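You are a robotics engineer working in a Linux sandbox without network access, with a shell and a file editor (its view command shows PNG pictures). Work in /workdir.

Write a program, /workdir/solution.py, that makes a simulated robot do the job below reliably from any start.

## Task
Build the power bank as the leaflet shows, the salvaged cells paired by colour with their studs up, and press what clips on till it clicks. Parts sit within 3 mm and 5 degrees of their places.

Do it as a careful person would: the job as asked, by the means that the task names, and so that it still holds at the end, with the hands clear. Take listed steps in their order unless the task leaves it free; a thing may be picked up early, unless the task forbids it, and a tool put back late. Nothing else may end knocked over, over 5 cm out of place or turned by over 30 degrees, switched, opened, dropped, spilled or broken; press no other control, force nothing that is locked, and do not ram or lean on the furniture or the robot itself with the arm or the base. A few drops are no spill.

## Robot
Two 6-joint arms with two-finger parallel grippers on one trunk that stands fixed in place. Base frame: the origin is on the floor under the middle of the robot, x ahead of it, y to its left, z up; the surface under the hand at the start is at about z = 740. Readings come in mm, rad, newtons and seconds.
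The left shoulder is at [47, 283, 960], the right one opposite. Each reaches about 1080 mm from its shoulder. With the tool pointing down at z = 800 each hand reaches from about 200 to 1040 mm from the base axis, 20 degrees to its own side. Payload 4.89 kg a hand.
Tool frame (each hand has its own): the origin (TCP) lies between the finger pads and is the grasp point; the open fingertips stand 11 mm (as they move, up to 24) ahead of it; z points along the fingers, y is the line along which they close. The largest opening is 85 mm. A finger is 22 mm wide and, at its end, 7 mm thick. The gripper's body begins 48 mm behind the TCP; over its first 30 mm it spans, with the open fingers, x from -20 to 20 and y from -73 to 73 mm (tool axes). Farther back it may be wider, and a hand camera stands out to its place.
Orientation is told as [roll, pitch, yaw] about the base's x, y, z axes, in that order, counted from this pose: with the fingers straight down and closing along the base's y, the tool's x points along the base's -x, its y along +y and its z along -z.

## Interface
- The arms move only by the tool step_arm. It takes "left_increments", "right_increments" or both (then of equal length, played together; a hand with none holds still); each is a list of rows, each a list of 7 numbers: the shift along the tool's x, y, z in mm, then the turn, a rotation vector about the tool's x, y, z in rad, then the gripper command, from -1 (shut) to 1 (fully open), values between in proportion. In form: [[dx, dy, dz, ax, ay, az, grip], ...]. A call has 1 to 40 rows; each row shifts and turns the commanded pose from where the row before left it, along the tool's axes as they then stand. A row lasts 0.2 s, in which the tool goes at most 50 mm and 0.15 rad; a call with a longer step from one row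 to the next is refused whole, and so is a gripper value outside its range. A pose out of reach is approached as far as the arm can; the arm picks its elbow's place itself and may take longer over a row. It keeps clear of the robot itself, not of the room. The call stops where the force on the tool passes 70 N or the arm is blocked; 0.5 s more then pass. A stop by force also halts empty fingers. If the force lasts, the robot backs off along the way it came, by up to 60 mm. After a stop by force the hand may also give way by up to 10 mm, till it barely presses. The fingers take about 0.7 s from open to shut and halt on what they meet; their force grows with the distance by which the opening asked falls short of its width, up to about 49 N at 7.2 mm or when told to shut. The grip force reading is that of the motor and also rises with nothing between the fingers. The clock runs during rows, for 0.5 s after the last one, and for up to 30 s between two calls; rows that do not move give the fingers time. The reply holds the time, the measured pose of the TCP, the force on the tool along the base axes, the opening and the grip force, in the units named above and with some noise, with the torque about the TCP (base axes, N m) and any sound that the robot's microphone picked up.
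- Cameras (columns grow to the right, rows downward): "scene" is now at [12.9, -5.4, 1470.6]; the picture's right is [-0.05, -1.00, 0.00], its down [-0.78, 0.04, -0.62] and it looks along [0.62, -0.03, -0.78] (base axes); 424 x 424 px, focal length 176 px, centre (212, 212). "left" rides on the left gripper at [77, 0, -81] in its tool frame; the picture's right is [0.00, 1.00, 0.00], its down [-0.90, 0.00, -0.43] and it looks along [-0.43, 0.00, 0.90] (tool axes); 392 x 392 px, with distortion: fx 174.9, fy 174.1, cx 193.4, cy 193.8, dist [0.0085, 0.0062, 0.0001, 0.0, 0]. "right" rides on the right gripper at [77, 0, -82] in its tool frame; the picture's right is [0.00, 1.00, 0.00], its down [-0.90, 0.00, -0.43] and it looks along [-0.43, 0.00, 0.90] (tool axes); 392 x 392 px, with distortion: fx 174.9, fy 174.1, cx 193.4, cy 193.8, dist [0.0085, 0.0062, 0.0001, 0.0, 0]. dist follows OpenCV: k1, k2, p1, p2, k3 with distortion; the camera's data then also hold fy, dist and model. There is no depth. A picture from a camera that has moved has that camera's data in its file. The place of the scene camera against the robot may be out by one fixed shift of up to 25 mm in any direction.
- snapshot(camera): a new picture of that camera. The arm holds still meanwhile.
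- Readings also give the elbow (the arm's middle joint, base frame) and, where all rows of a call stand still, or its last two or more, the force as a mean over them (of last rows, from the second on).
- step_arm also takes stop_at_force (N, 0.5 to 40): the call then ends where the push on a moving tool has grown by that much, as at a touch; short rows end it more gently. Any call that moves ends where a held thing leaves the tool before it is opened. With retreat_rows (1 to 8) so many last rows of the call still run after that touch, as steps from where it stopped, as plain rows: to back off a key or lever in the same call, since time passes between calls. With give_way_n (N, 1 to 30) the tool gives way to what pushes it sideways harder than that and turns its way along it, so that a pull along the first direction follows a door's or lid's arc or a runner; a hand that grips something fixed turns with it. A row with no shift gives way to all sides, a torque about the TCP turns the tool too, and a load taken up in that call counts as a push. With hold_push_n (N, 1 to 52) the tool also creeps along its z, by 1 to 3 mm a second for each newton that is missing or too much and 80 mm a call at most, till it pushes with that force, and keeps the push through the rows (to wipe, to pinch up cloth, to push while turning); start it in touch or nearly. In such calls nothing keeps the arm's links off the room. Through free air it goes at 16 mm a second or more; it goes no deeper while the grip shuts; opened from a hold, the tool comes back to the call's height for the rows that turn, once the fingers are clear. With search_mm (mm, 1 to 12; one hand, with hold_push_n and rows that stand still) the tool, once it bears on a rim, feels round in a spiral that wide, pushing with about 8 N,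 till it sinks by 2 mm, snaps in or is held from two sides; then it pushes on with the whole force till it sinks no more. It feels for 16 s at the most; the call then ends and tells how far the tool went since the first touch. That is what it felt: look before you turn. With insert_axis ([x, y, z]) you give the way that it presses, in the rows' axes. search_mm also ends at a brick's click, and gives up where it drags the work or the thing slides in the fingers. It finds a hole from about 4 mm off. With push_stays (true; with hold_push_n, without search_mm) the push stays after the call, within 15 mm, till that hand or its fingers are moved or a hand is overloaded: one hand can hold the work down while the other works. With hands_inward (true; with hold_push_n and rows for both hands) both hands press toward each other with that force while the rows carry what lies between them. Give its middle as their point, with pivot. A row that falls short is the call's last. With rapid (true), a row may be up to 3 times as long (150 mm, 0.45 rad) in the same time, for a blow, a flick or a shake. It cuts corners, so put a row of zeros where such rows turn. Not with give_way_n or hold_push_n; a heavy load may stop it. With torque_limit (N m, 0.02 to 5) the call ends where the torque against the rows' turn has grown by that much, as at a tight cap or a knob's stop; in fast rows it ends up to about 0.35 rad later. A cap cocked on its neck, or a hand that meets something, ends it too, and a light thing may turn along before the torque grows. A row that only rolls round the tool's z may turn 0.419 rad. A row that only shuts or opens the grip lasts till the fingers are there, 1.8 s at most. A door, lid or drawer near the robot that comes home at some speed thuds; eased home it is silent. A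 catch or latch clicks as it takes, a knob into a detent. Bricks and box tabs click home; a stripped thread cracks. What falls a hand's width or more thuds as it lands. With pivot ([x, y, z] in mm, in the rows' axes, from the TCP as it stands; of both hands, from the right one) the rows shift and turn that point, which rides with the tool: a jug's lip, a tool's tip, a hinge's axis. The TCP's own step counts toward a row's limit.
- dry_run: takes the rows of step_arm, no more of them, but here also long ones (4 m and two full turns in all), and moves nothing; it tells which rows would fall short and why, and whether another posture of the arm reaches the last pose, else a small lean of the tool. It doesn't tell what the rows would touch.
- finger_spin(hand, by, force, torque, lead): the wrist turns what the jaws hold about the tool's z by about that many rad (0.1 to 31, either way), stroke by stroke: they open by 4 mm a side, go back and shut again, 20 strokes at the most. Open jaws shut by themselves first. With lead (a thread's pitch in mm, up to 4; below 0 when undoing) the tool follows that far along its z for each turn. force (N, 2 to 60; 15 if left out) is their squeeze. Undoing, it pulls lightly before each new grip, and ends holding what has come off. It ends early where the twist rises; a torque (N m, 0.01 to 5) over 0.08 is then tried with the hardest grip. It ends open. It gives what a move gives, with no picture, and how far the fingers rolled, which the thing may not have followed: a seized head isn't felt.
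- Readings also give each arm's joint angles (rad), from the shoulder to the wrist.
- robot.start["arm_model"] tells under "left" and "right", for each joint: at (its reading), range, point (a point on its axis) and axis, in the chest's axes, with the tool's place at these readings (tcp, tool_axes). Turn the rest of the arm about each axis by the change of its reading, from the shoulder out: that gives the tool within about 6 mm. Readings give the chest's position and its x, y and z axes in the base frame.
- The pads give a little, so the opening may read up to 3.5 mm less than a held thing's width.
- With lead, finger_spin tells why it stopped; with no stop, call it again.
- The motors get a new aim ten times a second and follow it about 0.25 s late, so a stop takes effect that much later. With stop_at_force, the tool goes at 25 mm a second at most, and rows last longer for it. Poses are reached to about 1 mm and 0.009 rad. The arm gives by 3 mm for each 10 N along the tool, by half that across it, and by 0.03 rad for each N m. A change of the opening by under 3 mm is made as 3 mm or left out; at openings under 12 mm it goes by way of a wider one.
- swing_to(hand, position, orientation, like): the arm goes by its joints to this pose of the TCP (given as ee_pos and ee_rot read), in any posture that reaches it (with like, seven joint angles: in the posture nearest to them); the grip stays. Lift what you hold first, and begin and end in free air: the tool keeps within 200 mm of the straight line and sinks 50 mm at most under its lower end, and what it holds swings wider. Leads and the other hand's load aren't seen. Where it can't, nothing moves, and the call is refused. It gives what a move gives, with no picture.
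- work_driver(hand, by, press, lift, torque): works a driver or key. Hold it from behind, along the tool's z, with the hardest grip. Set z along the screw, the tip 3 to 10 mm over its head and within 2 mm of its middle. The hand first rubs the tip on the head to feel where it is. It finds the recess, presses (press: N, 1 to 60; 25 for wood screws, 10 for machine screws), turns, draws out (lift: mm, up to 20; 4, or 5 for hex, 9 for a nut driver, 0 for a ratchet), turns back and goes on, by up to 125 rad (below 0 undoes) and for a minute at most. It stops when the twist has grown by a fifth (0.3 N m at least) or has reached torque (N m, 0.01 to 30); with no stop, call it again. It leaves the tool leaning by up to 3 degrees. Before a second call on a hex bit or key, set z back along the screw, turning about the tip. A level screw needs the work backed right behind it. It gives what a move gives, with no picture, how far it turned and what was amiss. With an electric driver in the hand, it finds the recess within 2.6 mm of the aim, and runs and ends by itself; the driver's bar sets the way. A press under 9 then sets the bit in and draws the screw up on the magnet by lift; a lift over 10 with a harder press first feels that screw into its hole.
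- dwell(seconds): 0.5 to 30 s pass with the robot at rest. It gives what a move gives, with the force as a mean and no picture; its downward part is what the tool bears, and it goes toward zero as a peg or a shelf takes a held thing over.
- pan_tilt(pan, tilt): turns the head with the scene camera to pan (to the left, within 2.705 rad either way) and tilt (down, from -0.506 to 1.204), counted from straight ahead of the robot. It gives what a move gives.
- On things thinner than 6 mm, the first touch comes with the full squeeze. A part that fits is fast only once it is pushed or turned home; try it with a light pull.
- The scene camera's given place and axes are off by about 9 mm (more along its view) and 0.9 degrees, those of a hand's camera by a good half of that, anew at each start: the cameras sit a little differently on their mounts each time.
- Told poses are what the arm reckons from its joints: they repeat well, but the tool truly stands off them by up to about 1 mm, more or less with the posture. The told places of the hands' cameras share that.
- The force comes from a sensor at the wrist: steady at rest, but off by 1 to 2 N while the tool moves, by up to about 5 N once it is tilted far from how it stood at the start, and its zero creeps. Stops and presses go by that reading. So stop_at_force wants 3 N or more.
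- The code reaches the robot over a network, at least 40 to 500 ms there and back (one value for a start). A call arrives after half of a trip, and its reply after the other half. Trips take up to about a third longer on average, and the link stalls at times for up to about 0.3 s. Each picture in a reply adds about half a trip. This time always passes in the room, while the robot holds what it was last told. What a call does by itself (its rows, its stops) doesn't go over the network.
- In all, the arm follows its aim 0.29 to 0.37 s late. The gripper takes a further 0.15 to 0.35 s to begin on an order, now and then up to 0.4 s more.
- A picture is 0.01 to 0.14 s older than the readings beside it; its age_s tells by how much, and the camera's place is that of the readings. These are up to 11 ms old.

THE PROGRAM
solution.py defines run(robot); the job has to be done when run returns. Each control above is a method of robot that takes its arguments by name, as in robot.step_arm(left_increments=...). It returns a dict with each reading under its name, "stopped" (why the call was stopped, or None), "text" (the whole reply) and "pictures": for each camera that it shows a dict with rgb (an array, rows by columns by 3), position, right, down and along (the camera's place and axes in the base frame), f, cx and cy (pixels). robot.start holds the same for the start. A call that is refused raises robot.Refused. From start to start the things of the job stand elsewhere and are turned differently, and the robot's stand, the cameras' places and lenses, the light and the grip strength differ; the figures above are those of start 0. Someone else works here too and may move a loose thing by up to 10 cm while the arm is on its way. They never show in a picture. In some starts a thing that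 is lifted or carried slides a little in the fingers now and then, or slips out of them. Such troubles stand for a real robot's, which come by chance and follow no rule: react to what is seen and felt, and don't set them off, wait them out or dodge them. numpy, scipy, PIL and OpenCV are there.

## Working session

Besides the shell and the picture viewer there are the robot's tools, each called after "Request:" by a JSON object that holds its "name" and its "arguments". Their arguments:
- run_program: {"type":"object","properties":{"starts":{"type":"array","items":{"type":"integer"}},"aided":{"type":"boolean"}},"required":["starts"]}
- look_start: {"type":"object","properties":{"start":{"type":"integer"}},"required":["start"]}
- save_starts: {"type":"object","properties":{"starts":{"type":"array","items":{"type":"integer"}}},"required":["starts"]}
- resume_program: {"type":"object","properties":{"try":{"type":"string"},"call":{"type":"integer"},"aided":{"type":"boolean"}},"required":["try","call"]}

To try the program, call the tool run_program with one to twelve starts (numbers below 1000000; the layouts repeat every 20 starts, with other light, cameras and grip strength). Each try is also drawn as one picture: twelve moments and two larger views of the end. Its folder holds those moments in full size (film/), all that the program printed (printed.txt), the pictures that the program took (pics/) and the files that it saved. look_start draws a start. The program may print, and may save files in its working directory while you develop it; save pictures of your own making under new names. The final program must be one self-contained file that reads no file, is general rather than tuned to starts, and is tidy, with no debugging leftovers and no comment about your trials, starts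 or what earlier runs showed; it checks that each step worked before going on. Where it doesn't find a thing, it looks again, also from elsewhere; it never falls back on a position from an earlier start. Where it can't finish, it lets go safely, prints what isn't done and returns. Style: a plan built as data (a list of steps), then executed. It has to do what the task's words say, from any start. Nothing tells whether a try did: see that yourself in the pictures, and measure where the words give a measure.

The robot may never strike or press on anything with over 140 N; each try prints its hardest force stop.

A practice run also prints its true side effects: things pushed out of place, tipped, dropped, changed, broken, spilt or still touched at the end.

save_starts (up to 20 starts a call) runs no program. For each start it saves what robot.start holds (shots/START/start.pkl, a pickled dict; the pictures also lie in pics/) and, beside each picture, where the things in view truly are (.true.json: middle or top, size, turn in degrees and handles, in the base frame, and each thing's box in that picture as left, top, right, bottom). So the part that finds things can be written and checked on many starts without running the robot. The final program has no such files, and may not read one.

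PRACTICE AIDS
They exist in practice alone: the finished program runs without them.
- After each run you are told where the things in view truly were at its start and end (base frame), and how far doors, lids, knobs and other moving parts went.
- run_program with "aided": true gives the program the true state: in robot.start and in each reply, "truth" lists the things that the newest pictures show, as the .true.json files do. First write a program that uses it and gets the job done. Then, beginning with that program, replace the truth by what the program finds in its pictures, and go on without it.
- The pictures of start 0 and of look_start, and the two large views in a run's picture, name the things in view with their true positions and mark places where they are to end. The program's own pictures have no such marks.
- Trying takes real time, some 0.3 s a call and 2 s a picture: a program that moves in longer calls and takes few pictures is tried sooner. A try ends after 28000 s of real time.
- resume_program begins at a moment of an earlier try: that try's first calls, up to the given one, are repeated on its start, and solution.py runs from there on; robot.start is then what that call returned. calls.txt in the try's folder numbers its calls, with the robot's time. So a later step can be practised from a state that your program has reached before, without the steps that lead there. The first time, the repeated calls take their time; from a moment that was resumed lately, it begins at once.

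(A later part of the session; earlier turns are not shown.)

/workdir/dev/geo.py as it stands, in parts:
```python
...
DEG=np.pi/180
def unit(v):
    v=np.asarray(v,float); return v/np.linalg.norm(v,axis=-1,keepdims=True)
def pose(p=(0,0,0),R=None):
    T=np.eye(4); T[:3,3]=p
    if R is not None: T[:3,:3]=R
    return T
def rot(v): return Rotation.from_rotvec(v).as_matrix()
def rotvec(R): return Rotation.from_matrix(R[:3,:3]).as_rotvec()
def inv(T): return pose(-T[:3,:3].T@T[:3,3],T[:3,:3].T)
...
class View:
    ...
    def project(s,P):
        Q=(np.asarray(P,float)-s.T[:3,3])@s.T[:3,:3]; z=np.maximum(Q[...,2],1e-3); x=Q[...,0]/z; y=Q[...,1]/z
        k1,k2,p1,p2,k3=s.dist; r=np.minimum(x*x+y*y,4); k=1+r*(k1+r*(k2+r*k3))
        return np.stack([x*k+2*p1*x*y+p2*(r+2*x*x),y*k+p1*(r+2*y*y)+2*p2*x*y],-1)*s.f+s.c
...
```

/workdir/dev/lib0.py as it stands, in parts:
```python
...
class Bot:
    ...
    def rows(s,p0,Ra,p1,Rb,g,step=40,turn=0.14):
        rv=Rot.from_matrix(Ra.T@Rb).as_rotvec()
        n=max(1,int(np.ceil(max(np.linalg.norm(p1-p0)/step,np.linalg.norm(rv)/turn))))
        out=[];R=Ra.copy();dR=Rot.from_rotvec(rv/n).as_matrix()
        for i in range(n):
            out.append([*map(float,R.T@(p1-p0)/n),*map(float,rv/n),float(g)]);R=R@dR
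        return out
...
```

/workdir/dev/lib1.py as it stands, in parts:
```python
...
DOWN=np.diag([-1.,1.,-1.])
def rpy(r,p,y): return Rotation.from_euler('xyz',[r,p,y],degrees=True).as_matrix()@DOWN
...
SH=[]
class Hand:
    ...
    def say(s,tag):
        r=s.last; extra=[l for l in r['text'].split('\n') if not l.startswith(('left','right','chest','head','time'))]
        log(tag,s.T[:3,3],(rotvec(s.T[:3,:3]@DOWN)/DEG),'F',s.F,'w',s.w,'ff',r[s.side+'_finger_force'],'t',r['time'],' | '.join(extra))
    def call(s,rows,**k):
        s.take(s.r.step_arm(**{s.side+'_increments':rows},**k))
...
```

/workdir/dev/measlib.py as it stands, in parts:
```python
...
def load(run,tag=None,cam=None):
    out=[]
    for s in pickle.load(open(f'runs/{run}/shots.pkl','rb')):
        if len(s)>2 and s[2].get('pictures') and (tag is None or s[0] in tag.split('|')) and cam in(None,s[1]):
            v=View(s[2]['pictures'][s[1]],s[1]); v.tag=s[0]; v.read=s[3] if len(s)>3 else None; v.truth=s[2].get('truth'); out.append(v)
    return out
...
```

View /workdir/v/a.png

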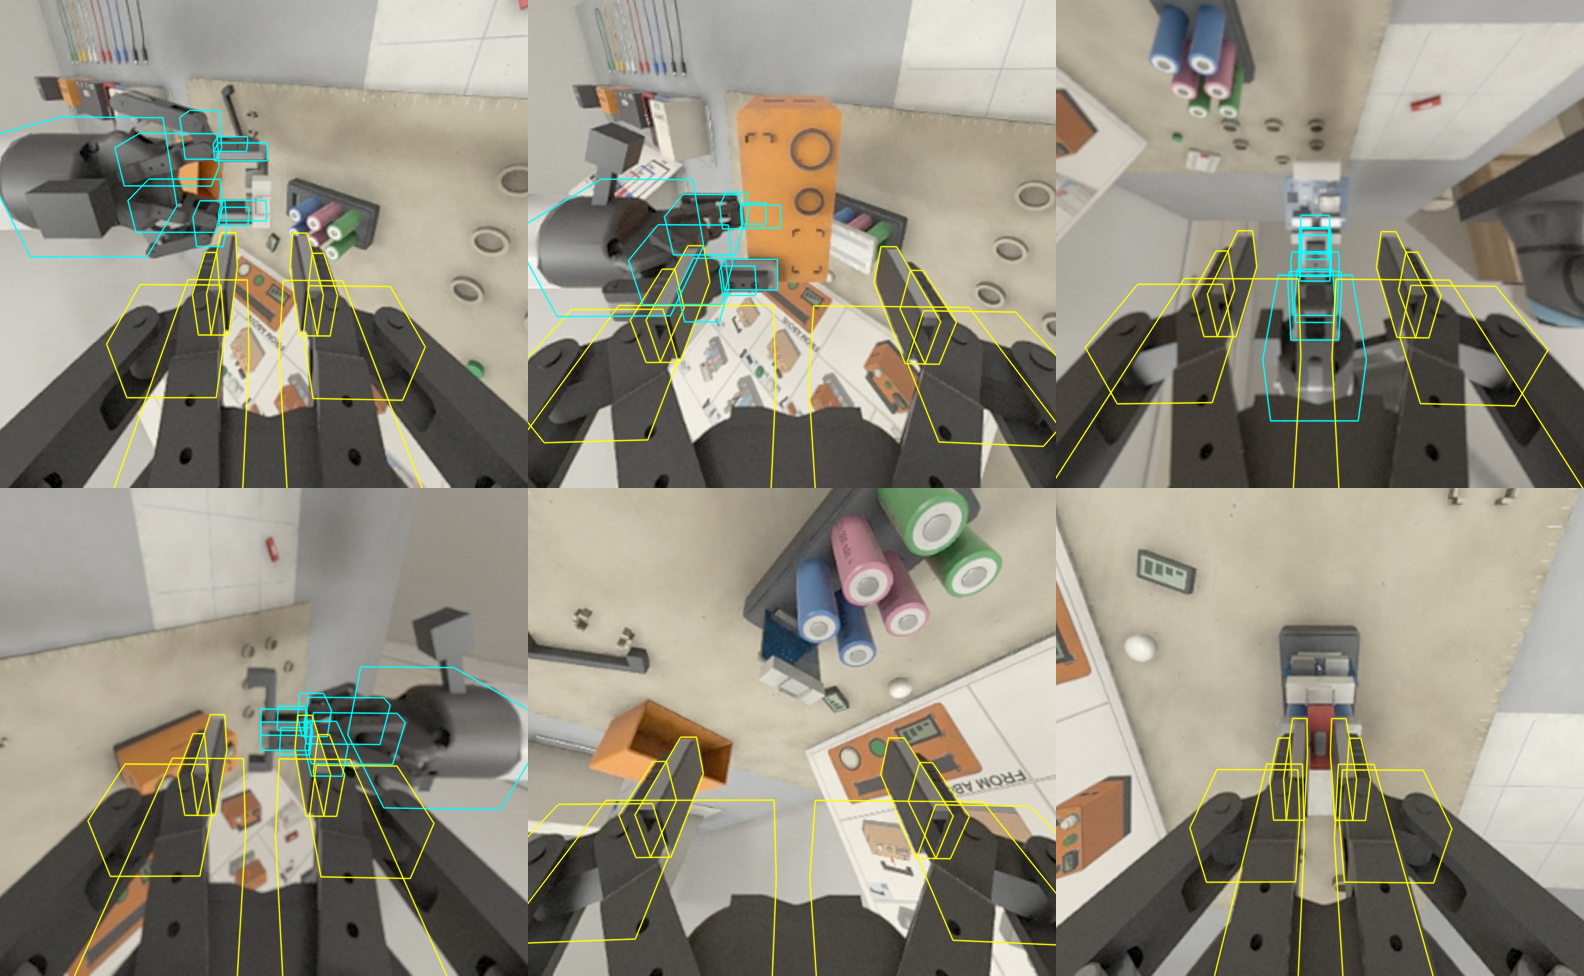

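```bash
cd /workdir && df -h . | tail -1; du -sh runs; cat > dev/e3.py <<'E'
def swing_twist(R):
    z=R[:,2]; ax=np.cross([0,0,-1.],z); s=np.linalg.norm(ax); sw=ax/max(s,1e-9)*np.arctan2(s,-z[2])
    Q=rot(-sw)@R@DOWN; return np.r_[sw[:2],np.arctan2(Q[1,0],Q[0,0])]
def go(h,T,w=85):
    a,b=swing_twist(h.cmd[:3,:3]),swing_twist(T[:3,:3]); d=T[:3,3]-h.cmd[:3,3]
    n=max(1,int(np.ceil(max(np.linalg.norm(d)/45,np.linalg.norm(b-a)/.135)))); rows=[]; P=h.cmd; p0=h.cmd[:3,3].copy()
    for i in range(1,n+1):
        c=a+(b-a)*i/n; Q=pose(p0+d*i/n,rot([*c[:2],0])@rot([0,0,c[2]])@DOWN); D=inv(P)@Q; rows.append([*map(float,D[:3,3]),*map(float,rotvec(D)),w/42.5-1]); P=Q
    h.call(rows+[[0,0,0,0,0,0,w/42.5-1]]); h.cmd=T
    if h.last['stopped'] or np.linalg.norm(h.T[:3,3]-T[:3,3])>4: h.say('SHORT %s'%T[:3,3].round()); h.cmd=h.T.copy()
def aim(target,dist,yaw,pitch=0,u=0,v=0):
    R=rpy(0,pitch,yaw); C=np.array([[0,1,0],[-.902,0,-.431],[-.431,0,.902]]).T
    return pose(np.array(target)-R@C@unit([np.tan(u*DEG),np.tan(v*DEG),1])*dist-R@[77,0,-81.5],R)
def shot(h,T,tag):
    go(h,T); r=h.r.snapshot(camera=h.side); SH.append((tag,h.side,r,h.last)); return r
def run(robot):
    L=Hand(robot,'left');R=Hand(robot,'right'); truth={}
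    SH.append(('start','left',robot.start,robot.start))
    for h,s in((L,1),(R,-1)):
        for x in(760,530):
            for t in shot(h,pose([x,s*230,1000],DOWN),'survey')['truth']: truth[t['name'],tuple(t['centre'])]=t
        go(h,pose([480,s*400,1000],DOWN))
    b=np.array([t for t in truth.values() if 'bank base' in t['name']][0]['centre'])
    for h,s in((L,1),(R,-1)):
        go(h,pose([b[0]-80,b[1]+s*60,950],DOWN))
        for a in((190,-85,0,0,5),(230,-40,0,-28,-10),(240,0,10,0,-32),(230,40,0,28,-10),(190,85,0,0,5),(220,0,-25,0,0)): shot(h,aim(b,*a),'base')
        todo=[t for t in truth.values() if any(k in t['name'] for k in('cell','plate','power board','fuse','cover','display','button','lens','handle')) and (t['centre'][1]>b[1])==(s>0)]
        yaws=[-45,45]
        for t in sorted(todo,key=lambda t:s*t['centre'][1]):
            for yaw in yaws:
                T=aim(t['centre'],185,yaw,-12,0,-4); T[2,3]=max(T[2,3],845); shot(h,T,'close %s %d %d'%(t['name'],*t['centre'][:2]))
            yaws=yaws[::-1]
        go(h,pose([*h.cmd[:2,3],950],DOWN)); go(h,pose([480,s*400,1000],DOWN))
    pickle.dump(SH,open('shots.pkl','wb'))
E
cat dev/geo.py dev/measlib.py dev/lib1.py dev/lib2.py dev/e3.py > solution.py
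```

```text
/dev/vda        252G  1.6G   80G   2% /
155M	runs
```

Request:
{"name": "run_program", "arguments": {"starts": [21,30], "aided": true}}

```text
start 21: the program ran to its end; ended at 126 s after 96 calls; force stops 0; side effects: none; picture: runs/014_start21/film.png
truly, at the start (base frame, mm): green round cell middle [544.0, 206.0, 778.0], turned 23.0 degrees; green round cell middle [619.0, 180.0, 778.0], turned 109.0 degrees; pink round cell middle [593.0, 277.0, 778.0], turned -101.0 degrees; pink round cell middle [509.0, 160.0, 778.0], turned -90.0 degrees; blue round cell middle [649.0, 239.0, 778.0], turned -13.0 degrees; blue round cell middle [582.0, 141.0, 778.0], turned -54.0 degrees; white contact plate middle [717.0, 231.0, 751.0], turned 113.0 degrees; blue power board middle [482.0, -283.0, 755.0], turned 76.0 degrees; orange power bank cover middle [711.0, -139.0, 775.0], turned -92.0 degrees; charge display middle [555.0, -109.0, 750.0], turned 142.0 degrees; green power button middle [545.0, 30.0, 751.0], turned -91.0 degrees; white torch lens middle [441.0, -211.0, 750.0], turned -69.0 degrees; black carrying handle middle [642.0, -264.0, 752.0], turned 102.0 degrees; power bank base middle [599.0, 0.0, 757.0], turned -90.0 degrees; beige work board middle [709.0, 0.0, 747.0], turned -90.0 degrees; leaflet middle [868.0, 0.0, 879.0], turned -90.0 degrees
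truly, at the end (base frame, mm): green round cell middle [544.0, 206.0, 778.0], turned 23.0 degrees; green round cell middle [619.0, 180.0, 778.0], turned 109.0 degrees; pink round cell middle [509.0, 160.0, 778.0], turned -90.0 degrees; blue round cell middle [649.0, 239.0, 778.0], turned -13.0 degrees; blue round cell middle [582.0, 141.0, 778.0], turned -54.0 degrees; white contact plate middle [717.0, 231.0, 751.0], turned 113.0 degrees; blue power board middle [482.0, -283.0, 755.0], turned 76.0 degrees; red fuse link middle [445.0, 289.0, 748.0], turned 107.0 degrees; orange power bank cover middle [711.0, -139.0, 775.0], turned -92.0 degrees; charge display middle [555.0, -109.0, 750.0], turned 142.0 degrees; white torch lens middle [441.0, -211.0, 750.0], turned -69.0 degrees; black carrying handle middle [642.0, -264.0, 752.0], turned 102.0 degrees; black barrel plug middle [408.0, -504.0, 745.0], turned -90.0 degrees; black barrel plug middle [408.0, -556.0, 745.0], turned -90.0 degrees; black lead middle [302.0, -530.0, 742.0]; blue slim plug middle [407.0, -620.0, 744.0], turned -90.0 degrees

start 30: the program ran to its end; ended at 150 s after 96 calls; force stops 0; side effects: none; picture: runs/014_start30/film.png
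truly, at the start (base frame, mm): green round cell middle [609.0, 315.0, 778.0], turned -90.0 degrees; green round cell middle [762.0, 274.0, 778.0], turned -115.0 degrees; pink round cell middle [666.0, 473.0, 749.0], turned 179.0 degrees; pink round cell middle [645.0, 295.0, 778.0], turned -128.0 degrees; blue round cell middle [729.0, 315.0, 778.0], turned -90.0 degrees; blue round cell middle [705.0, 224.0, 778.0], turned -164.0 degrees; white contact plate middle [738.0, 400.0, 751.0], turned -47.0 degrees; blue power board middle [782.0, -157.0, 755.0], turned 147.0 degrees; red fuse link middle [540.0, 268.0, 747.0], turned -99.0 degrees; orange power bank cover middle [622.0, -204.0, 775.0], turned 15.0 degrees; charge display middle [645.0, -125.0, 750.0], turned -123.0 degrees; green power button middle [780.0, 134.0, 751.0], turned -15.0 degrees; white torch lens middle [679.0, -72.0, 753.0], turned 65.0 degrees; black carrying handle middle [864.0, -169.0, 752.0], turned -45.0 degrees; power bank base middle [699.0, 100.0, 757.0], turned -90.0 degrees; black barrel plug middle [508.0, -404.0, 745.0], turned -90.0 degrees
truly, at the end (base frame, mm): pink round cell middle [666.0, 473.0, 749.0], turned 179.0 degrees; blue round cell middle [729.0, 315.0, 778.0], turned -90.0 degrees; white contact plate middle [738.0, 400.0, 751.0], turned -47.0 degrees; blue power board middle [782.0, -157.0, 755.0], turned 147.0 degrees; orange power bank cover middle [622.0, -204.0, 775.0], turned 15.0 degrees; charge display middle [645.0, -125.0, 750.0], turned -123.0 degrees; white torch lens middle [679.0, -72.0, 753.0], turned 65.0 degrees; black carrying handle middle [864.0, -169.0, 752.0], turned -45.0 degrees; black barrel plug middle [508.0, -404.0, 745.0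], turned -90.0 degrees; black barrel plug middle [508.0, -456.0, 745.0], turned -90.0 degrees; black lead middle [402.0, -430.0, 742.0]; blue slim plug middle [507.0, -520.0, 744.0], turned -90.0 degrees; blue lead middle [403.0, -546.0, 742.0]; blue wide plug middle [508.0, -572.0, 744.0], turned -90.0 degrees; red slim plug middle [507.0, -636.0, 744.0], turned -90.0 degrees; power bank base middle [699.0, 100.0, 757.0], turned -90.0 degrees
```

```bash
cd /workdir; ls runs | tail -2; ./lg 1; ./lg 2; du -sh runs/*start30
```

```text
014_start21
014_start30
SHORT [785. 167. 872.] [768.4, 158.4, 865.8] [0.27, -0.12, -47.5] F [-0.2, 0.0, -0.2] w 85.2 ff 0.0 t 102.9 
SHORT [829. 100. 893.] [771.2, 152.7, 866.6] [0.2, 0.49, -44.12] F [0.1, -0.1, -0.6] w 85.2 ff 0.1 t 104.3 
33M	runs/014_start30
```

```bash
cd /workdir && grep -n -B3 -A6 "102\.9" runs/014_start30/calls.txt | cut -c1-250; python - <<'E'
import pickle,numpy as np
S=pickle.load(open('runs/014_start30/shots.pkl','rb'))
for s in S[9:19]:
    print(s[0],s[3]['left_ee_pos'],s[3]['left_ee_rot'],s[3]['left_joint angles'],s[3]['time'],s[3]['stopped'])
print(S[0][2]['arm_model']['left'])
print([s[3]['text'] for s in S if abs(s[3]['time']-102.9)<.1][0])
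E
```

```text
62-62 97.2 s step_arm
63-63 100.5 s step_arm
64-64 100.7 s snapshot
65:65 102.9 s step_arm
66-66 103.1 s snapshot
67-67 104.3 s step_arm
68-68 104.5 s snapshot
69-69 107.9 s step_arm
70-70 108.1 s snapshot
71-71 110.4 s step_arm
base [697.2, 79.7, 839.9] [-0.003, 0.0, 1.48] [0.304, 0.702, 0.0, 1.415, 2.119, 1.571, 1.785] 32.0 None
base [633.5, 99.0, 856.2] [0.0, -0.438, -0.002] [0.361, 0.506, 0.0, 1.923, 2.843, 1.721, 0.328] 35.8 None
close green power button 780 134 [773.5, 140.8, 845.1] [-0.005, -0.209, -0.782] [0.157, 0.723, 0.0, 1.426, 2.316, 1.445, -0.614] 38.6 None
close green power button 780 134 [773.6, 126.0, 845.8] [0.0, -0.208, 0.789] [0.274, 0.782, 0.0, 1.293, 2.176, 1.752, 1.052] 42.4 None
close blue round cell 705 224 [698.0, 216.4, 868.9] [0.0, -0.208, 0.789] [0.169, 0.539, 0.0, 1.662, 2.323, 1.74, 0.948] 44.5 None
close blue round cell 705 224 [698.0, 230.4, 869.1] [0.0, -0.208, -0.786] [0.033, 0.494, 0.0, 1.747, 2.393, 1.429, -0.742] 48.3 None
close red fuse link 540 268 [532.9, 274.3, 845.0] [0.0, -0.21, -0.784] [-0.054, 0.211, 0.0, 2.262, 2.615, 1.415, -0.827] 50.5 None
close red fuse link 540 268 [532.9, 260.1, 844.6] [-0.003, -0.211, 0.787] [0.136, 0.262, 0.0, 2.189, 2.583, 1.737, 0.913] 54.4 None
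close green round cell 762 274 [754.2, 266.6, 868.5] [0.0, -0.208, 0.787] [0.082, 0.616, 0.0, 1.536, 2.286, 1.73, 0.859] 56.7 None
close green round cell 762 274 [754.9, 280.5, 868.4] [0.0, -0.207, -0.784] [-0.045, 0.581, 0.0, 1.599, 2.321, 1.419, -0.817] 60.5 None
{'at': [-0.2632, 0.19722, 0.0, 1.75388, 1.95093, 1.5701, -0.26389], 'range': [[-2.96706, 2.96706], [-1.65806, 1.95477], [0.0, 0.0], [0.03491, 2.86234], [-1.15192, 4.76475], [-2.96706, 2.96706], [-3.05433, 3.05433]], 'point': [[60.0, 420.0, 0.0], [95.9, 286.8, 0.0], [95.9, 286.8, 0.0], [142.2, 434.9, 416.8], [493.7, 529.6, 271.3], [526.7, 407.0, 271.3], [623.3, 433.0, 171.2]], 'axis': [[0.0, 0.0, -1.0], [-0.2602, 0.9655, 0.0], [0.0, 0.0, 0.0], [-0.2602, 0.9655, 0.0], [0.2602, -0.9655, 0.0], [0.9655, 0.2602, -0.0002], [0.0, 0.0007, 1.0]], 'slides': [False, False, False, False, False, False, False], 'tcp': [623.3, 432.9, 29.2], 'tool_axes': [[-1.0, 0.0006, 0.0], [0.0006, 1.0, -0.0007], [0.0, -0.0007, -1.0]]}
time: 102.9
left_ee_pos: [480.2, 399.5, 999.6]
left_ee_rot: [-0.002, 0.0, 0.0]
left_force: [0.5, 0.0, 0.3]
left_moment: [0.0, 0.07, -0.01]
left_gripper_width: 85.2
left_finger_force: 0.0
left_joint angles: [-0.278, -0.162, 0.0, 2.091, 1.929, 1.569, -0.276]
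left_elbow: [-4.0, 395.0, 1378.9]
right_ee_pos: [768.4, 158.4, 865.8]
right_ee_rot: [0.005, 0.0, -0.829]
right_force: [-0.2, 0.0, -0.2]
right_moment: [0.01, -0.02, -0.03]
right_gripper_width: 85.2
right_finger_force: 0.0
right_joint angles: [0.538, 1.368, 0.0, 0.045, 1.417, 1.569, 1.367]
right_elbow: [413.9, -201.2, 1046.0]
right hand out of reach, approached as far as the arm can: row 6 (row 6: joint 3 at its end (1 is at the shoulder); short by 19.0 mm and 0.14 rad)
right joints allow a turn about the tool's z of: [1.571, -4.363]
chest position: [-0.1, 0.0, 959.9]
chest axes: [[1.0, 0.0, 0.0], [0.0, 1.0, 0.0], [0.0, 0.0, 1.0]]
head pan, tilt: [0.25, 0.768]
```

View /workdir/runs/014_start30/film.png

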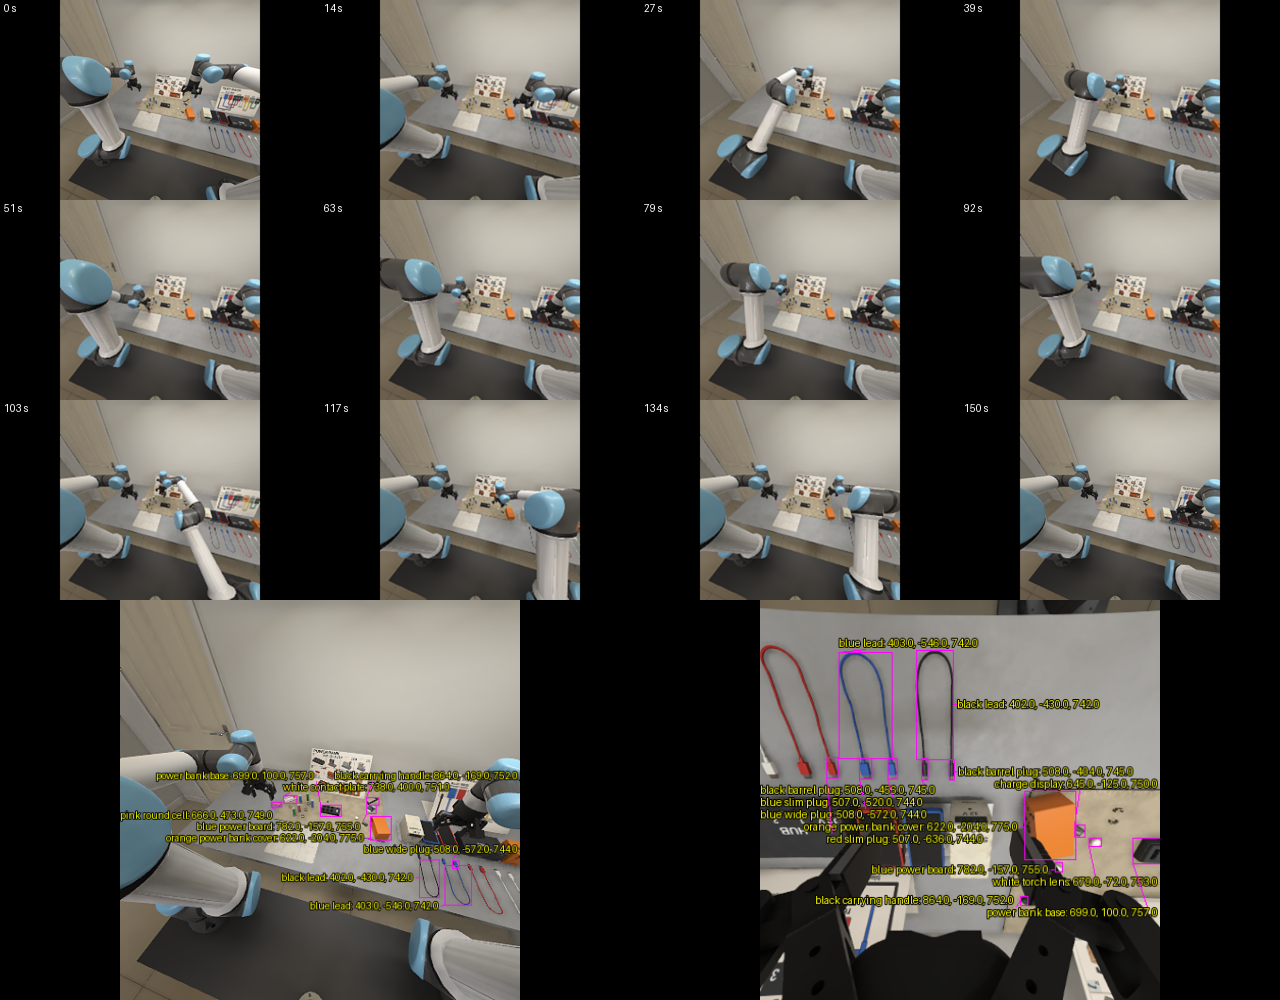

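Request:
{"name": "run_program", "arguments": {"starts": [22,23,27,33,36,38], "aided": true}}

```text
start 22: the program ran to its end; ended at 132 s after 96 calls; force stops 0; side effects: none; picture: runs/015_start22/film.png
truly, at the start (base frame, mm): green round cell middle [509.0, 115.0, 778.0], turned -90.0 degrees; green round cell middle [640.0, 8.0, 778.0], turned 93.0 degrees; pink round cell middle [559.0, 200.0, 778.0], turned -32.0 degrees; pink round cell middle [509.0, 60.0, 778.0], turned -90.0 degrees; blue round cell middle [680.0, 160.0, 778.0], turned -55.0 degrees; blue round cell middle [574.0, 96.0, 778.0], turned 118.0 degrees; white contact plate middle [714.0, 90.0, 751.0], turned -90.0 degrees; blue power board middle [543.0, -223.0, 755.0], turned -48.0 degrees; red fuse link middle [440.0, 20.0, 747.0], turned -114.0 degrees; orange power bank cover middle [691.0, -362.0, 775.0], turned 8.0 degrees; charge display middle [470.0, -156.0, 750.0], turned 179.0 degrees; green power button middle [441.0, -97.0, 745.0], turned 134.0 degrees; white torch lens middle [551.0, -284.0, 753.0], turned -16.0 degrees; black carrying handle middle [694.0, -171.0, 752.0], turned 88.0 degrees; black barrel plug middle [408.0, -604.0, 745.0], turned -90.0 degrees; power bank base middle [599.0, -100.0, 757.0], turned -90.0 degrees
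truly, at the end (base frame, mm): green round cell middle [509.0, 115.0, 778.0], turned -90.0 degrees; green round cell middle [640.0, 8.0, 778.0], turned 93.0 degrees; pink round cell middle [559.0, 200.0, 778.0], turned -32.0 degrees; pink round cell middle [509.0, 60.0, 778.0], turned -90.0 degrees; blue round cell middle [680.0, 160.0, 778.0], turned -55.0 degrees; blue round cell middle [574.0, 96.0, 778.0], turned 118.0 degrees; white contact plate middle [714.0, 90.0, 751.0], turned -90.0 degrees; blue power board middle [543.0, -223.0, 755.0], turned -48.0 degrees; orange power bank cover middle [691.0, -362.0, 775.0], turned 8.0 degrees; charge display middle [470.0, -156.0, 750.0], turned 179.0 degrees; green power button middle [441.0, -97.0, 745.0], turned 134.0 degrees; white torch lens middle [551.0, -284.0, 753.0], turned -16.0 degrees; black carrying handle middle [694.0, -171.0, 752.0], turned 88.0 degrees; black barrel plug middle [408.0, -604.0, 745.0], turned -90.0 degrees; black barrel plug middle [408.0, -656.0, 745.0], turned -90.0 degrees; black lead middle [302.0, -630.0, 742.0]

start 23: the program ran to its end; ended at 138 s after 96 calls; force stops 0; side effects: none; picture: runs/015_start23/film.png
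truly, at the start (base frame, mm): green round cell middle [582.0, 163.0, 778.0], turned 70.0 degrees; green round cell middle [676.0, 40.0, 778.0], turned -26.0 degrees; pink round cell middle [605.0, 238.0, 778.0], turned -141.0 degrees; pink round cell middle [561.0, 49.0, 778.0], turned -90.0 degrees; blue round cell middle [667.0, 193.0, 778.0], turned -15.0 degrees; blue round cell middle [597.0, 106.0, 778.0], turned -16.0 degrees; white contact plate middle [693.0, 297.0, 751.0], turned -127.0 degrees; blue power board middle [720.0, -133.0, 755.0], turned -34.0 degrees; red fuse link middle [523.0, 86.0, 750.0], turned 77.0 degrees; orange power bank cover middle [761.0, -314.0, 775.0], turned 104.0 degrees; charge display middle [517.0, -291.0, 750.0], turned -148.0 degrees; green power button middle [549.0, -60.0, 751.0], turned -90.0 degrees; white torch lens middle [573.0, -162.0, 753.0], turned 82.0 degrees; black carrying handle middle [646.0, -294.0, 752.0], turned -170.0 degrees; power bank base middle [649.0, -50.0, 757.0], turned -90.0 degrees; black barrel plug middle [458.0, -554.0, 745.0], turned -90.0 degrees
truly, at the end (base frame, mm): green round cell middle [582.0, 163.0, 778.0], turned 70.0 degrees; green round cell middle [676.0, 40.0, 778.0], turned -26.0 degrees; pink round cell middle [605.0, 238.0, 778.0], turned -141.0 degrees; pink round cell middle [561.0, 49.0, 778.0], turned -90.0 degrees; blue round cell middle [667.0, 193.0, 778.0], turned -15.0 degrees; blue round cell middle [597.0, 106.0, 778.0], turned -16.0 degrees; white contact plate middle [693.0, 297.0, 751.0], turned -127.0 degrees; blue power board middle [720.0, -133.0, 755.0], turned -34.0 degrees; orange power bank cover middle [761.0, -314.0, 775.0], turned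 104.0 degrees; charge display middle [517.0, -291.0, 750.0], turned -148.0 degrees; green power button middle [549.0, -60.0, 751.0], turned -90.0 degrees; white torch lens middle [573.0, -162.0, 753.0], turned 82.0 degrees; black carrying handle middle [646.0, -294.0, 752.0], turned -170.0 degrees; black barrel plug middle [458.0, -554.0, 745.0], turned -90.0 degrees; black barrel plug middle [458.0, -606.0, 745.0], turned -90.0 degrees; black lead middle [352.0, -580.0, 742.0]

start 27: the program ran to its end; ended at 146 s after 96 calls; force stops 0; side effects: none; picture: runs/015_start27/film.png
truly, at the start (base frame, mm): green round cell middle [593.0, 332.0, 778.0], turned -159.0 degrees; green round cell middle [653.0, 211.0, 778.0], turned 9.0 degrees; pink round cell middle [619.0, 370.0, 778.0], turned -90.0 degrees; pink round cell middle [595.0, 295.0, 778.0], turned 93.0 degrees; blue round cell middle [667.0, 339.0, 778.0], turned -147.0 degrees; blue round cell middle [614.0, 215.0, 778.0], turned -115.0 degrees; white contact plate middle [767.0, 383.0, 751.0], turned 52.0 degrees; blue power board middle [501.0, -45.0, 752.0], turned -144.0 degrees; red fuse link middle [535.0, 280.0, 750.0], turned 149.0 degrees; orange power bank cover middle [751.0, -49.0, 775.0], turned -106.0 degrees; charge display middle [571.0, -12.0, 750.0], turned -138.0 degrees; green power button middle [758.0, 313.0, 751.0], turned 142.0 degrees; white torch lens middle [559.0, -211.0, 753.0], turned 25.0 degrees; black carrying handle middle [668.0, -172.0, 752.0], turned 69.0 degrees; power bank base middle [649.0, 100.0, 757.0], turned -90.0 degrees; beige work board middle [759.0, 100.0, 747.0], turned -90.0 degrees
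truly, at the end (base frame, mm): green round cell middle [593.0, 332.0, 778.0], turned -159.0 degrees; green round cell middle [653.0, 211.0, 778.0], turned 9.0 degrees; pink round cell middle [619.0, 370.0, 778.0], turned -90.0 degrees; pink round cell middle [595.0, 295.0, 778.0], turned 93.0 degrees; blue round cell middle [667.0, 339.0, 778.0], turned -147.0 degrees; blue round cell middle [614.0, 215.0, 778.0], turned -115.0 degrees; white contact plate middle [767.0, 383.0, 751.0], turned 52.0 degrees; blue power board middle [501.0, -45.0, 752.0], turned -144.0 degrees; red fuse link middle [535.0, 280.0, 750.0], turned 149.0 degrees; orange power bank cover middle [751.0, -49.0, 775.0], turned -106.0 degrees; charge display middle [571.0, -12.0, 750.0], turned -138.0 degrees; green power button middle [758.0, 313.0, 751.0], turned 142.0 degrees; white torch lens middle [559.0, -211.0, 753.0], turned 25.0 degrees; black carrying handle middle [668.0, -172.0, 752.0], turned 69.0 degrees; black barrel plug middle [458.0, -404.0, 745.0], turned -90.0 degrees; black barrel plug middle [458.0, -456.0, 745.0], turned -90.0 degrees

start 33: the program ran to its end; ended at 131 s after 96 calls; force stops 0; side effects: none; picture: runs/015_start33/film.png
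truly, at the start (base frame, mm): green round cell middle [509.0, 215.0, 778.0], turned -90.0 degrees; green round cell middle [703.0, 119.0, 778.0], turned 159.0 degrees; pink round cell middle [557.0, 296.0, 778.0], turned 12.0 degrees; pink round cell middle [509.0, 160.0, 778.0], turned -90.0 degrees; blue round cell middle [603.0, 217.0, 778.0], turned -169.0 degrees; blue round cell middle [535.0, 91.0, 778.0], turned 95.0 degrees; white contact plate middle [630.0, 309.0, 751.0], turned 174.0 degrees; blue power board middle [435.0, -89.0, 752.0], turned -180.0 degrees; red fuse link middle [470.0, 7.0, 750.0], turned 69.0 degrees; orange power bank cover middle [596.0, -126.0, 775.0], turned -163.0 degrees; charge display middle [496.0, -99.0, 750.0], turned -87.0 degrees; green power button middle [677.0, 47.0, 751.0], turned 51.0 degrees; white torch lens middle [555.0, -302.0, 753.0], turned 103.0 degrees; black carrying handle middle [590.0, -237.0, 752.0], turned -19.0 degrees; power bank base middle [599.0, 0.0, 757.0], turned -90.0 degrees; leaflet middle [868.0, 0.0, 879.0], turned -90.0 degrees
truly, at the end (base frame, mm): green round cell middle [509.0, 215.0, 778.0], turned -90.0 degrees; green round cell middle [703.0, 119.0, 778.0], turned 159.0 degrees; pink round cell middle [557.0, 296.0, 778.0], turned 12.0 degrees; pink round cell middle [509.0, 160.0, 778.0], turned -90.0 degrees; blue round cell middle [603.0, 217.0, 778.0], turned -169.0 degrees; blue round cell middle [535.0, 91.0, 778.0], turned 95.0 degrees; white contact plate middle [630.0, 309.0, 751.0], turned 174.0 degrees; blue power board middle [435.0, -89.0, 752.0], turned -180.0 degrees; orange power bank cover middle [596.0, -126.0, 775.0], turned -163.0 degrees; charge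 display middle [496.0, -99.0, 750.0], turned -87.0 degrees; green power button middle [677.0, 47.0, 751.0], turned 51.0 degrees; white torch lens middle [555.0, -302.0, 753.0], turned 103.0 degrees; black carrying handle middle [590.0, -237.0, 752.0], turned -19.0 degrees; black barrel plug middle [408.0, -504.0, 745.0], turned -90.0 degrees; black barrel plug middle [408.0, -556.0, 745.0], turned -90.0 degrees; black lead middle [302.0, -530.0, 742.0]

start 36: the program ran to its end; ended at 160 s after 96 calls; force stops 0; side effects: none; picture: runs/015_start36/film.png
truly, at the start (base frame, mm): green round cell middle [509.0, 165.0, 778.0], turned -90.0 degrees; green round cell middle [695.0, 69.0, 778.0], turned 36.0 degrees; pink round cell middle [552.0, 248.0, 778.0], turned 3.0 degrees; pink round cell middle [529.0, 65.0, 778.0], turned -122.0 degrees; blue round cell middle [611.0, 151.0, 778.0], turned -124.0 degrees; blue round cell middle [569.0, 110.0, 778.0], turned -90.0 degrees; white contact plate middle [699.0, 228.0, 751.0], turned 66.0 degrees; blue power board middle [513.0, -328.0, 755.0], turned 21.0 degrees; red fuse link middle [466.0, 175.0, 750.0], turned -70.0 degrees; orange power bank cover middle [705.0, -343.0, 775.0], turned 155.0 degrees; charge display middle [610.0, -148.0, 750.0], turned 86.0 degrees; green power button middle [730.0, -23.0, 751.0], turned -118.0 degrees; white torch lens middle [444.0, -197.0, 751.0], turned 179.0 degrees; black carrying handle middle [701.0, -184.0, 752.0], turned -81.0 degrees; power bank base middle [599.0, -50.0, 757.0], turned -90.0 degrees; beige work board middle [709.0, -50.0, 747.0], turned -90.0 degrees
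truly, at the end (base frame, mm): green round cell middle [509.0, 165.0, 778.0], turned -90.0 degrees; green round cell middle [695.0, 69.0, 778.0], turned 36.0 degrees; pink round cell middle [552.0, 248.0, 778.0], turned 3.0 degrees; pink round cell middle [529.0, 65.0, 778.0], turned -122.0 degrees; blue round cell middle [611.0, 151.0, 778.0], turned -124.0 degrees; blue round cell middle [569.0, 110.0, 778.0], turned -90.0 degrees; white contact plate middle [699.0, 228.0, 751.0], turned 66.0 degrees; blue power board middle [513.0, -328.0, 755.0], turned 21.0 degrees; red fuse link middle [466.0, 175.0, 750.0], turned -70.0 degrees; orange power bank cover middle [705.0, -343.0, 775.0], turned 155.0 degrees; charge display middle [610.0, -148.0, 750.0], turned 86.0 degrees; green power button middle [730.0, -23.0, 751.0], turned -118.0 degrees; white torch lens middle [444.0, -197.0, 751.0], turned 179.0 degrees; black carrying handle middle [701.0, -184.0, 752.0], turned -81.0 degrees; black barrel plug middle [408.0, -554.0, 745.0], turned -90.0 degrees; black barrel plug middle [408.0, -606.0, 745.0], turned -90.0 degrees

start 38: the program ran to its end; ended at 137 s after 96 calls; force stops 0; side effects: none; picture: runs/015_start38/film.png
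truly, at the start (base frame, mm): green round cell middle [562.0, 269.0, 778.0], turned 78.0 degrees; green round cell middle [688.0, 106.0, 778.0], turned -14.0 degrees; pink round cell middle [629.0, 331.0, 778.0], turned -139.0 degrees; pink round cell middle [579.0, 175.0, 778.0], turned 148.0 degrees; blue round cell middle [654.0, 230.0, 778.0], turned 105.0 degrees; blue round cell middle [614.0, 198.0, 778.0], turned -86.0 degrees; white contact plate middle [755.0, 314.0, 751.0], turned 10.0 degrees; blue power board middle [733.0, -76.0, 755.0], turned -60.0 degrees; red fuse link middle [508.0, 205.0, 750.0], turned 5.0 degrees; orange power bank cover middle [769.0, -276.0, 775.0], turned 157.0 degrees; charge display middle [507.0, -272.0, 750.0], turned 59.0 degrees; green power button middle [434.0, -22.0, 745.0], turned -138.0 degrees; white torch lens middle [710.0, -124.0, 753.0], turned -154.0 degrees; black carrying handle middle [624.0, -252.0, 752.0], turned 79.0 degrees; power bank base middle [649.0, 0.0, 757.0], turned -90.0 degrees; beige work board middle [759.0, 0.0, 747.0], turned -90.0 degrees
truly, at the end (base frame, mm): green round cell middle [562.0, 269.0, 778.0], turned 78.0 degrees; green round cell middle [688.0, 106.0, 778.0], turned -14.0 degrees; pink round cell middle [629.0, 331.0, 778.0], turned -139.0 degrees; pink round cell middle [579.0, 175.0, 778.0], turned 148.0 degrees; blue round cell middle [654.0, 230.0, 778.0], turned 105.0 degrees; blue round cell middle [614.0, 198.0, 778.0], turned -86.0 degrees; white contact plate middle [755.0, 314.0, 751.0], turned 10.0 degrees; blue power board middle [733.0, -76.0, 755.0], turned -60.0 degrees; red fuse link middle [508.0, 205.0, 750.0], turned 5.0 degrees; orange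 power bank cover middle [769.0, -276.0, 775.0], turned 157.0 degrees; charge display middle [507.0, -272.0, 750.0], turned 59.0 degrees; white torch lens middle [710.0, -124.0, 753.0], turned -154.0 degrees; black carrying handle middle [624.0, -252.0, 752.0], turned 79.0 degrees; black barrel plug middle [458.0, -504.0, 745.0], turned -90.0 degrees; black barrel plug middle [458.0, -556.0, 745.0], turned -90.0 degrees; black lead middle [352.0, -530.0, 742.0]
```

```bash
cd /workdir
cat > dev/m7.py <<'E'
from meas import *
import glob,sys
ims=[]
for run in sorted(glob.glob('runs/01[45]_*')):
    S=pickle.load(open(run+'/shots.pkl','rb'))
    for s in S[1:5][int(sys.argv[1])::4]: ims.append(s[2]['pictures'][s[1]]['rgb'][::-1,::-1,::-1])
cv2.imwrite('v/a.png',np.vstack([np.hstack(ims[i:i+4]) for i in(0,4)]))
E
python dev/m7.py 1
```

```text
(no output)
```

View /workdir/v/a.png

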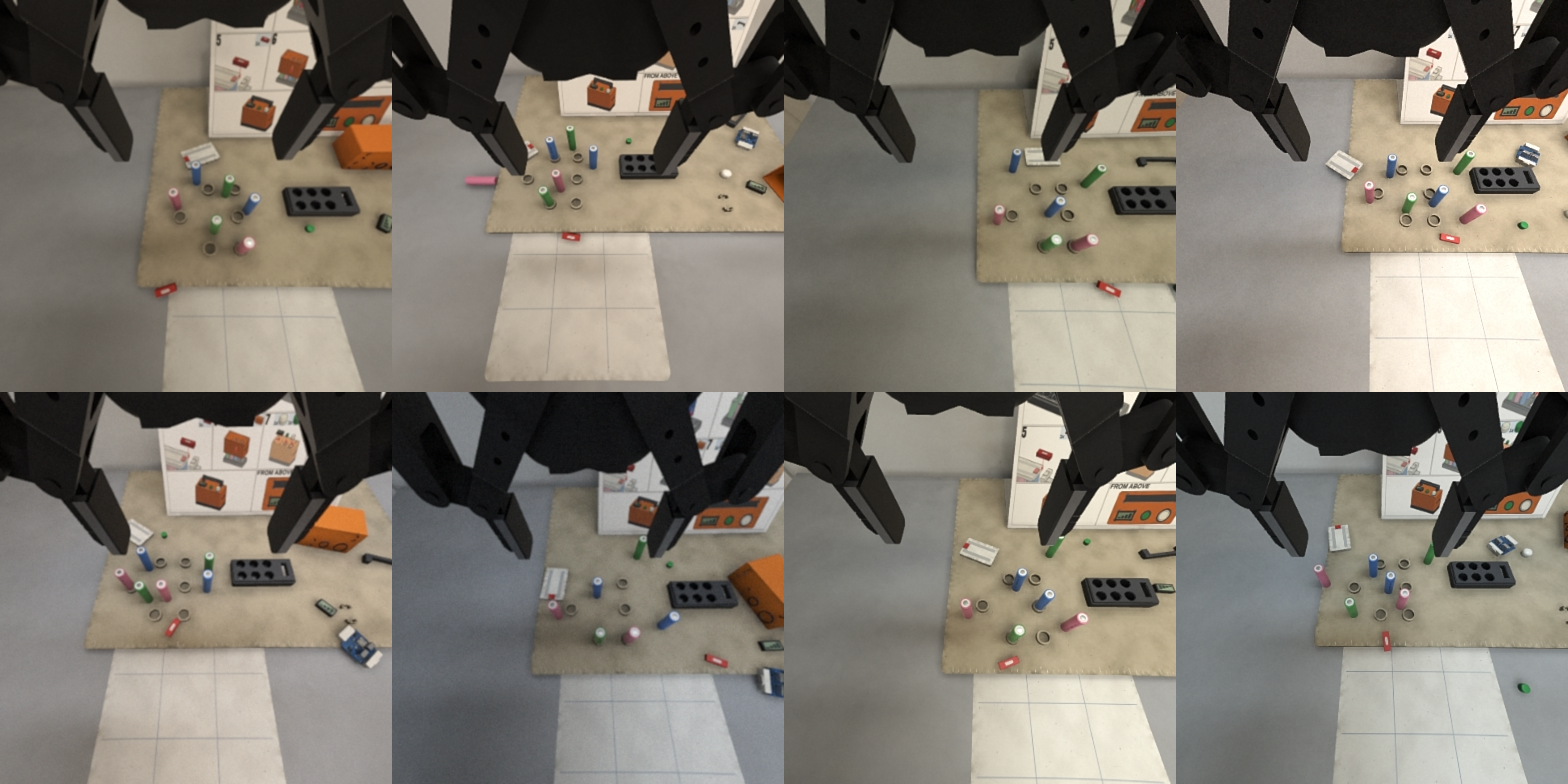

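```bash
cd /workdir && cat > dev/m8.py <<'E'
from meas import *
import glob,sys
ims=[]; half=int(sys.argv[2]); sc=int(sys.argv[3]); cols=int(sys.argv[4])
for spec in sys.argv[1].split(','):
    st,key=spec.split(':')
    S=pickle.load(open(glob.glob('runs/01[45]_start'+st)[0]+'/shots.pkl','rb'))
    for s in S:
        if s[0].startswith('close') and key in s[0]:
            v=View(s[2]['pictures'][s[1]]); xy=list(map(float,s[0].split()[-2:])); t=[t for t in s[2]['truth'] if t['centre'][:2]==xy][0]; c=np.round(v.project(np.array(t['centre']))).astype(int)
            im=cv2.resize(v.rgb[c[1]-half:c[1]+half,c[0]-half:c[0]+half][::-1,::-1,::-1],None,fx=sc,fy=sc,interpolation=cv2.INTER_CUBIC); cv2.putText(im,st,(2,12),0,.45,(0,255,255)); ims.append(im)
while len(ims)%cols: ims.append(ims[0]*0)
cv2.imwrite('v/a.png',np.vstack([np.hstack(ims[i:i+cols]) for i in range(0,len(ims),cols)]))
E
python dev/m8.py "21:lens,36:lens,30:lens,33:lens,21:fuse,30:fuse,22:fuse,22:button,38:button,23:button,33:display,23:display" 24 4 8; cp v/a.png v/b.png;  python dev/m8.py "30:473,27:board,33:board,23:plate,38:board,33:handle" 48 3 4
```

```text
(no output)
```

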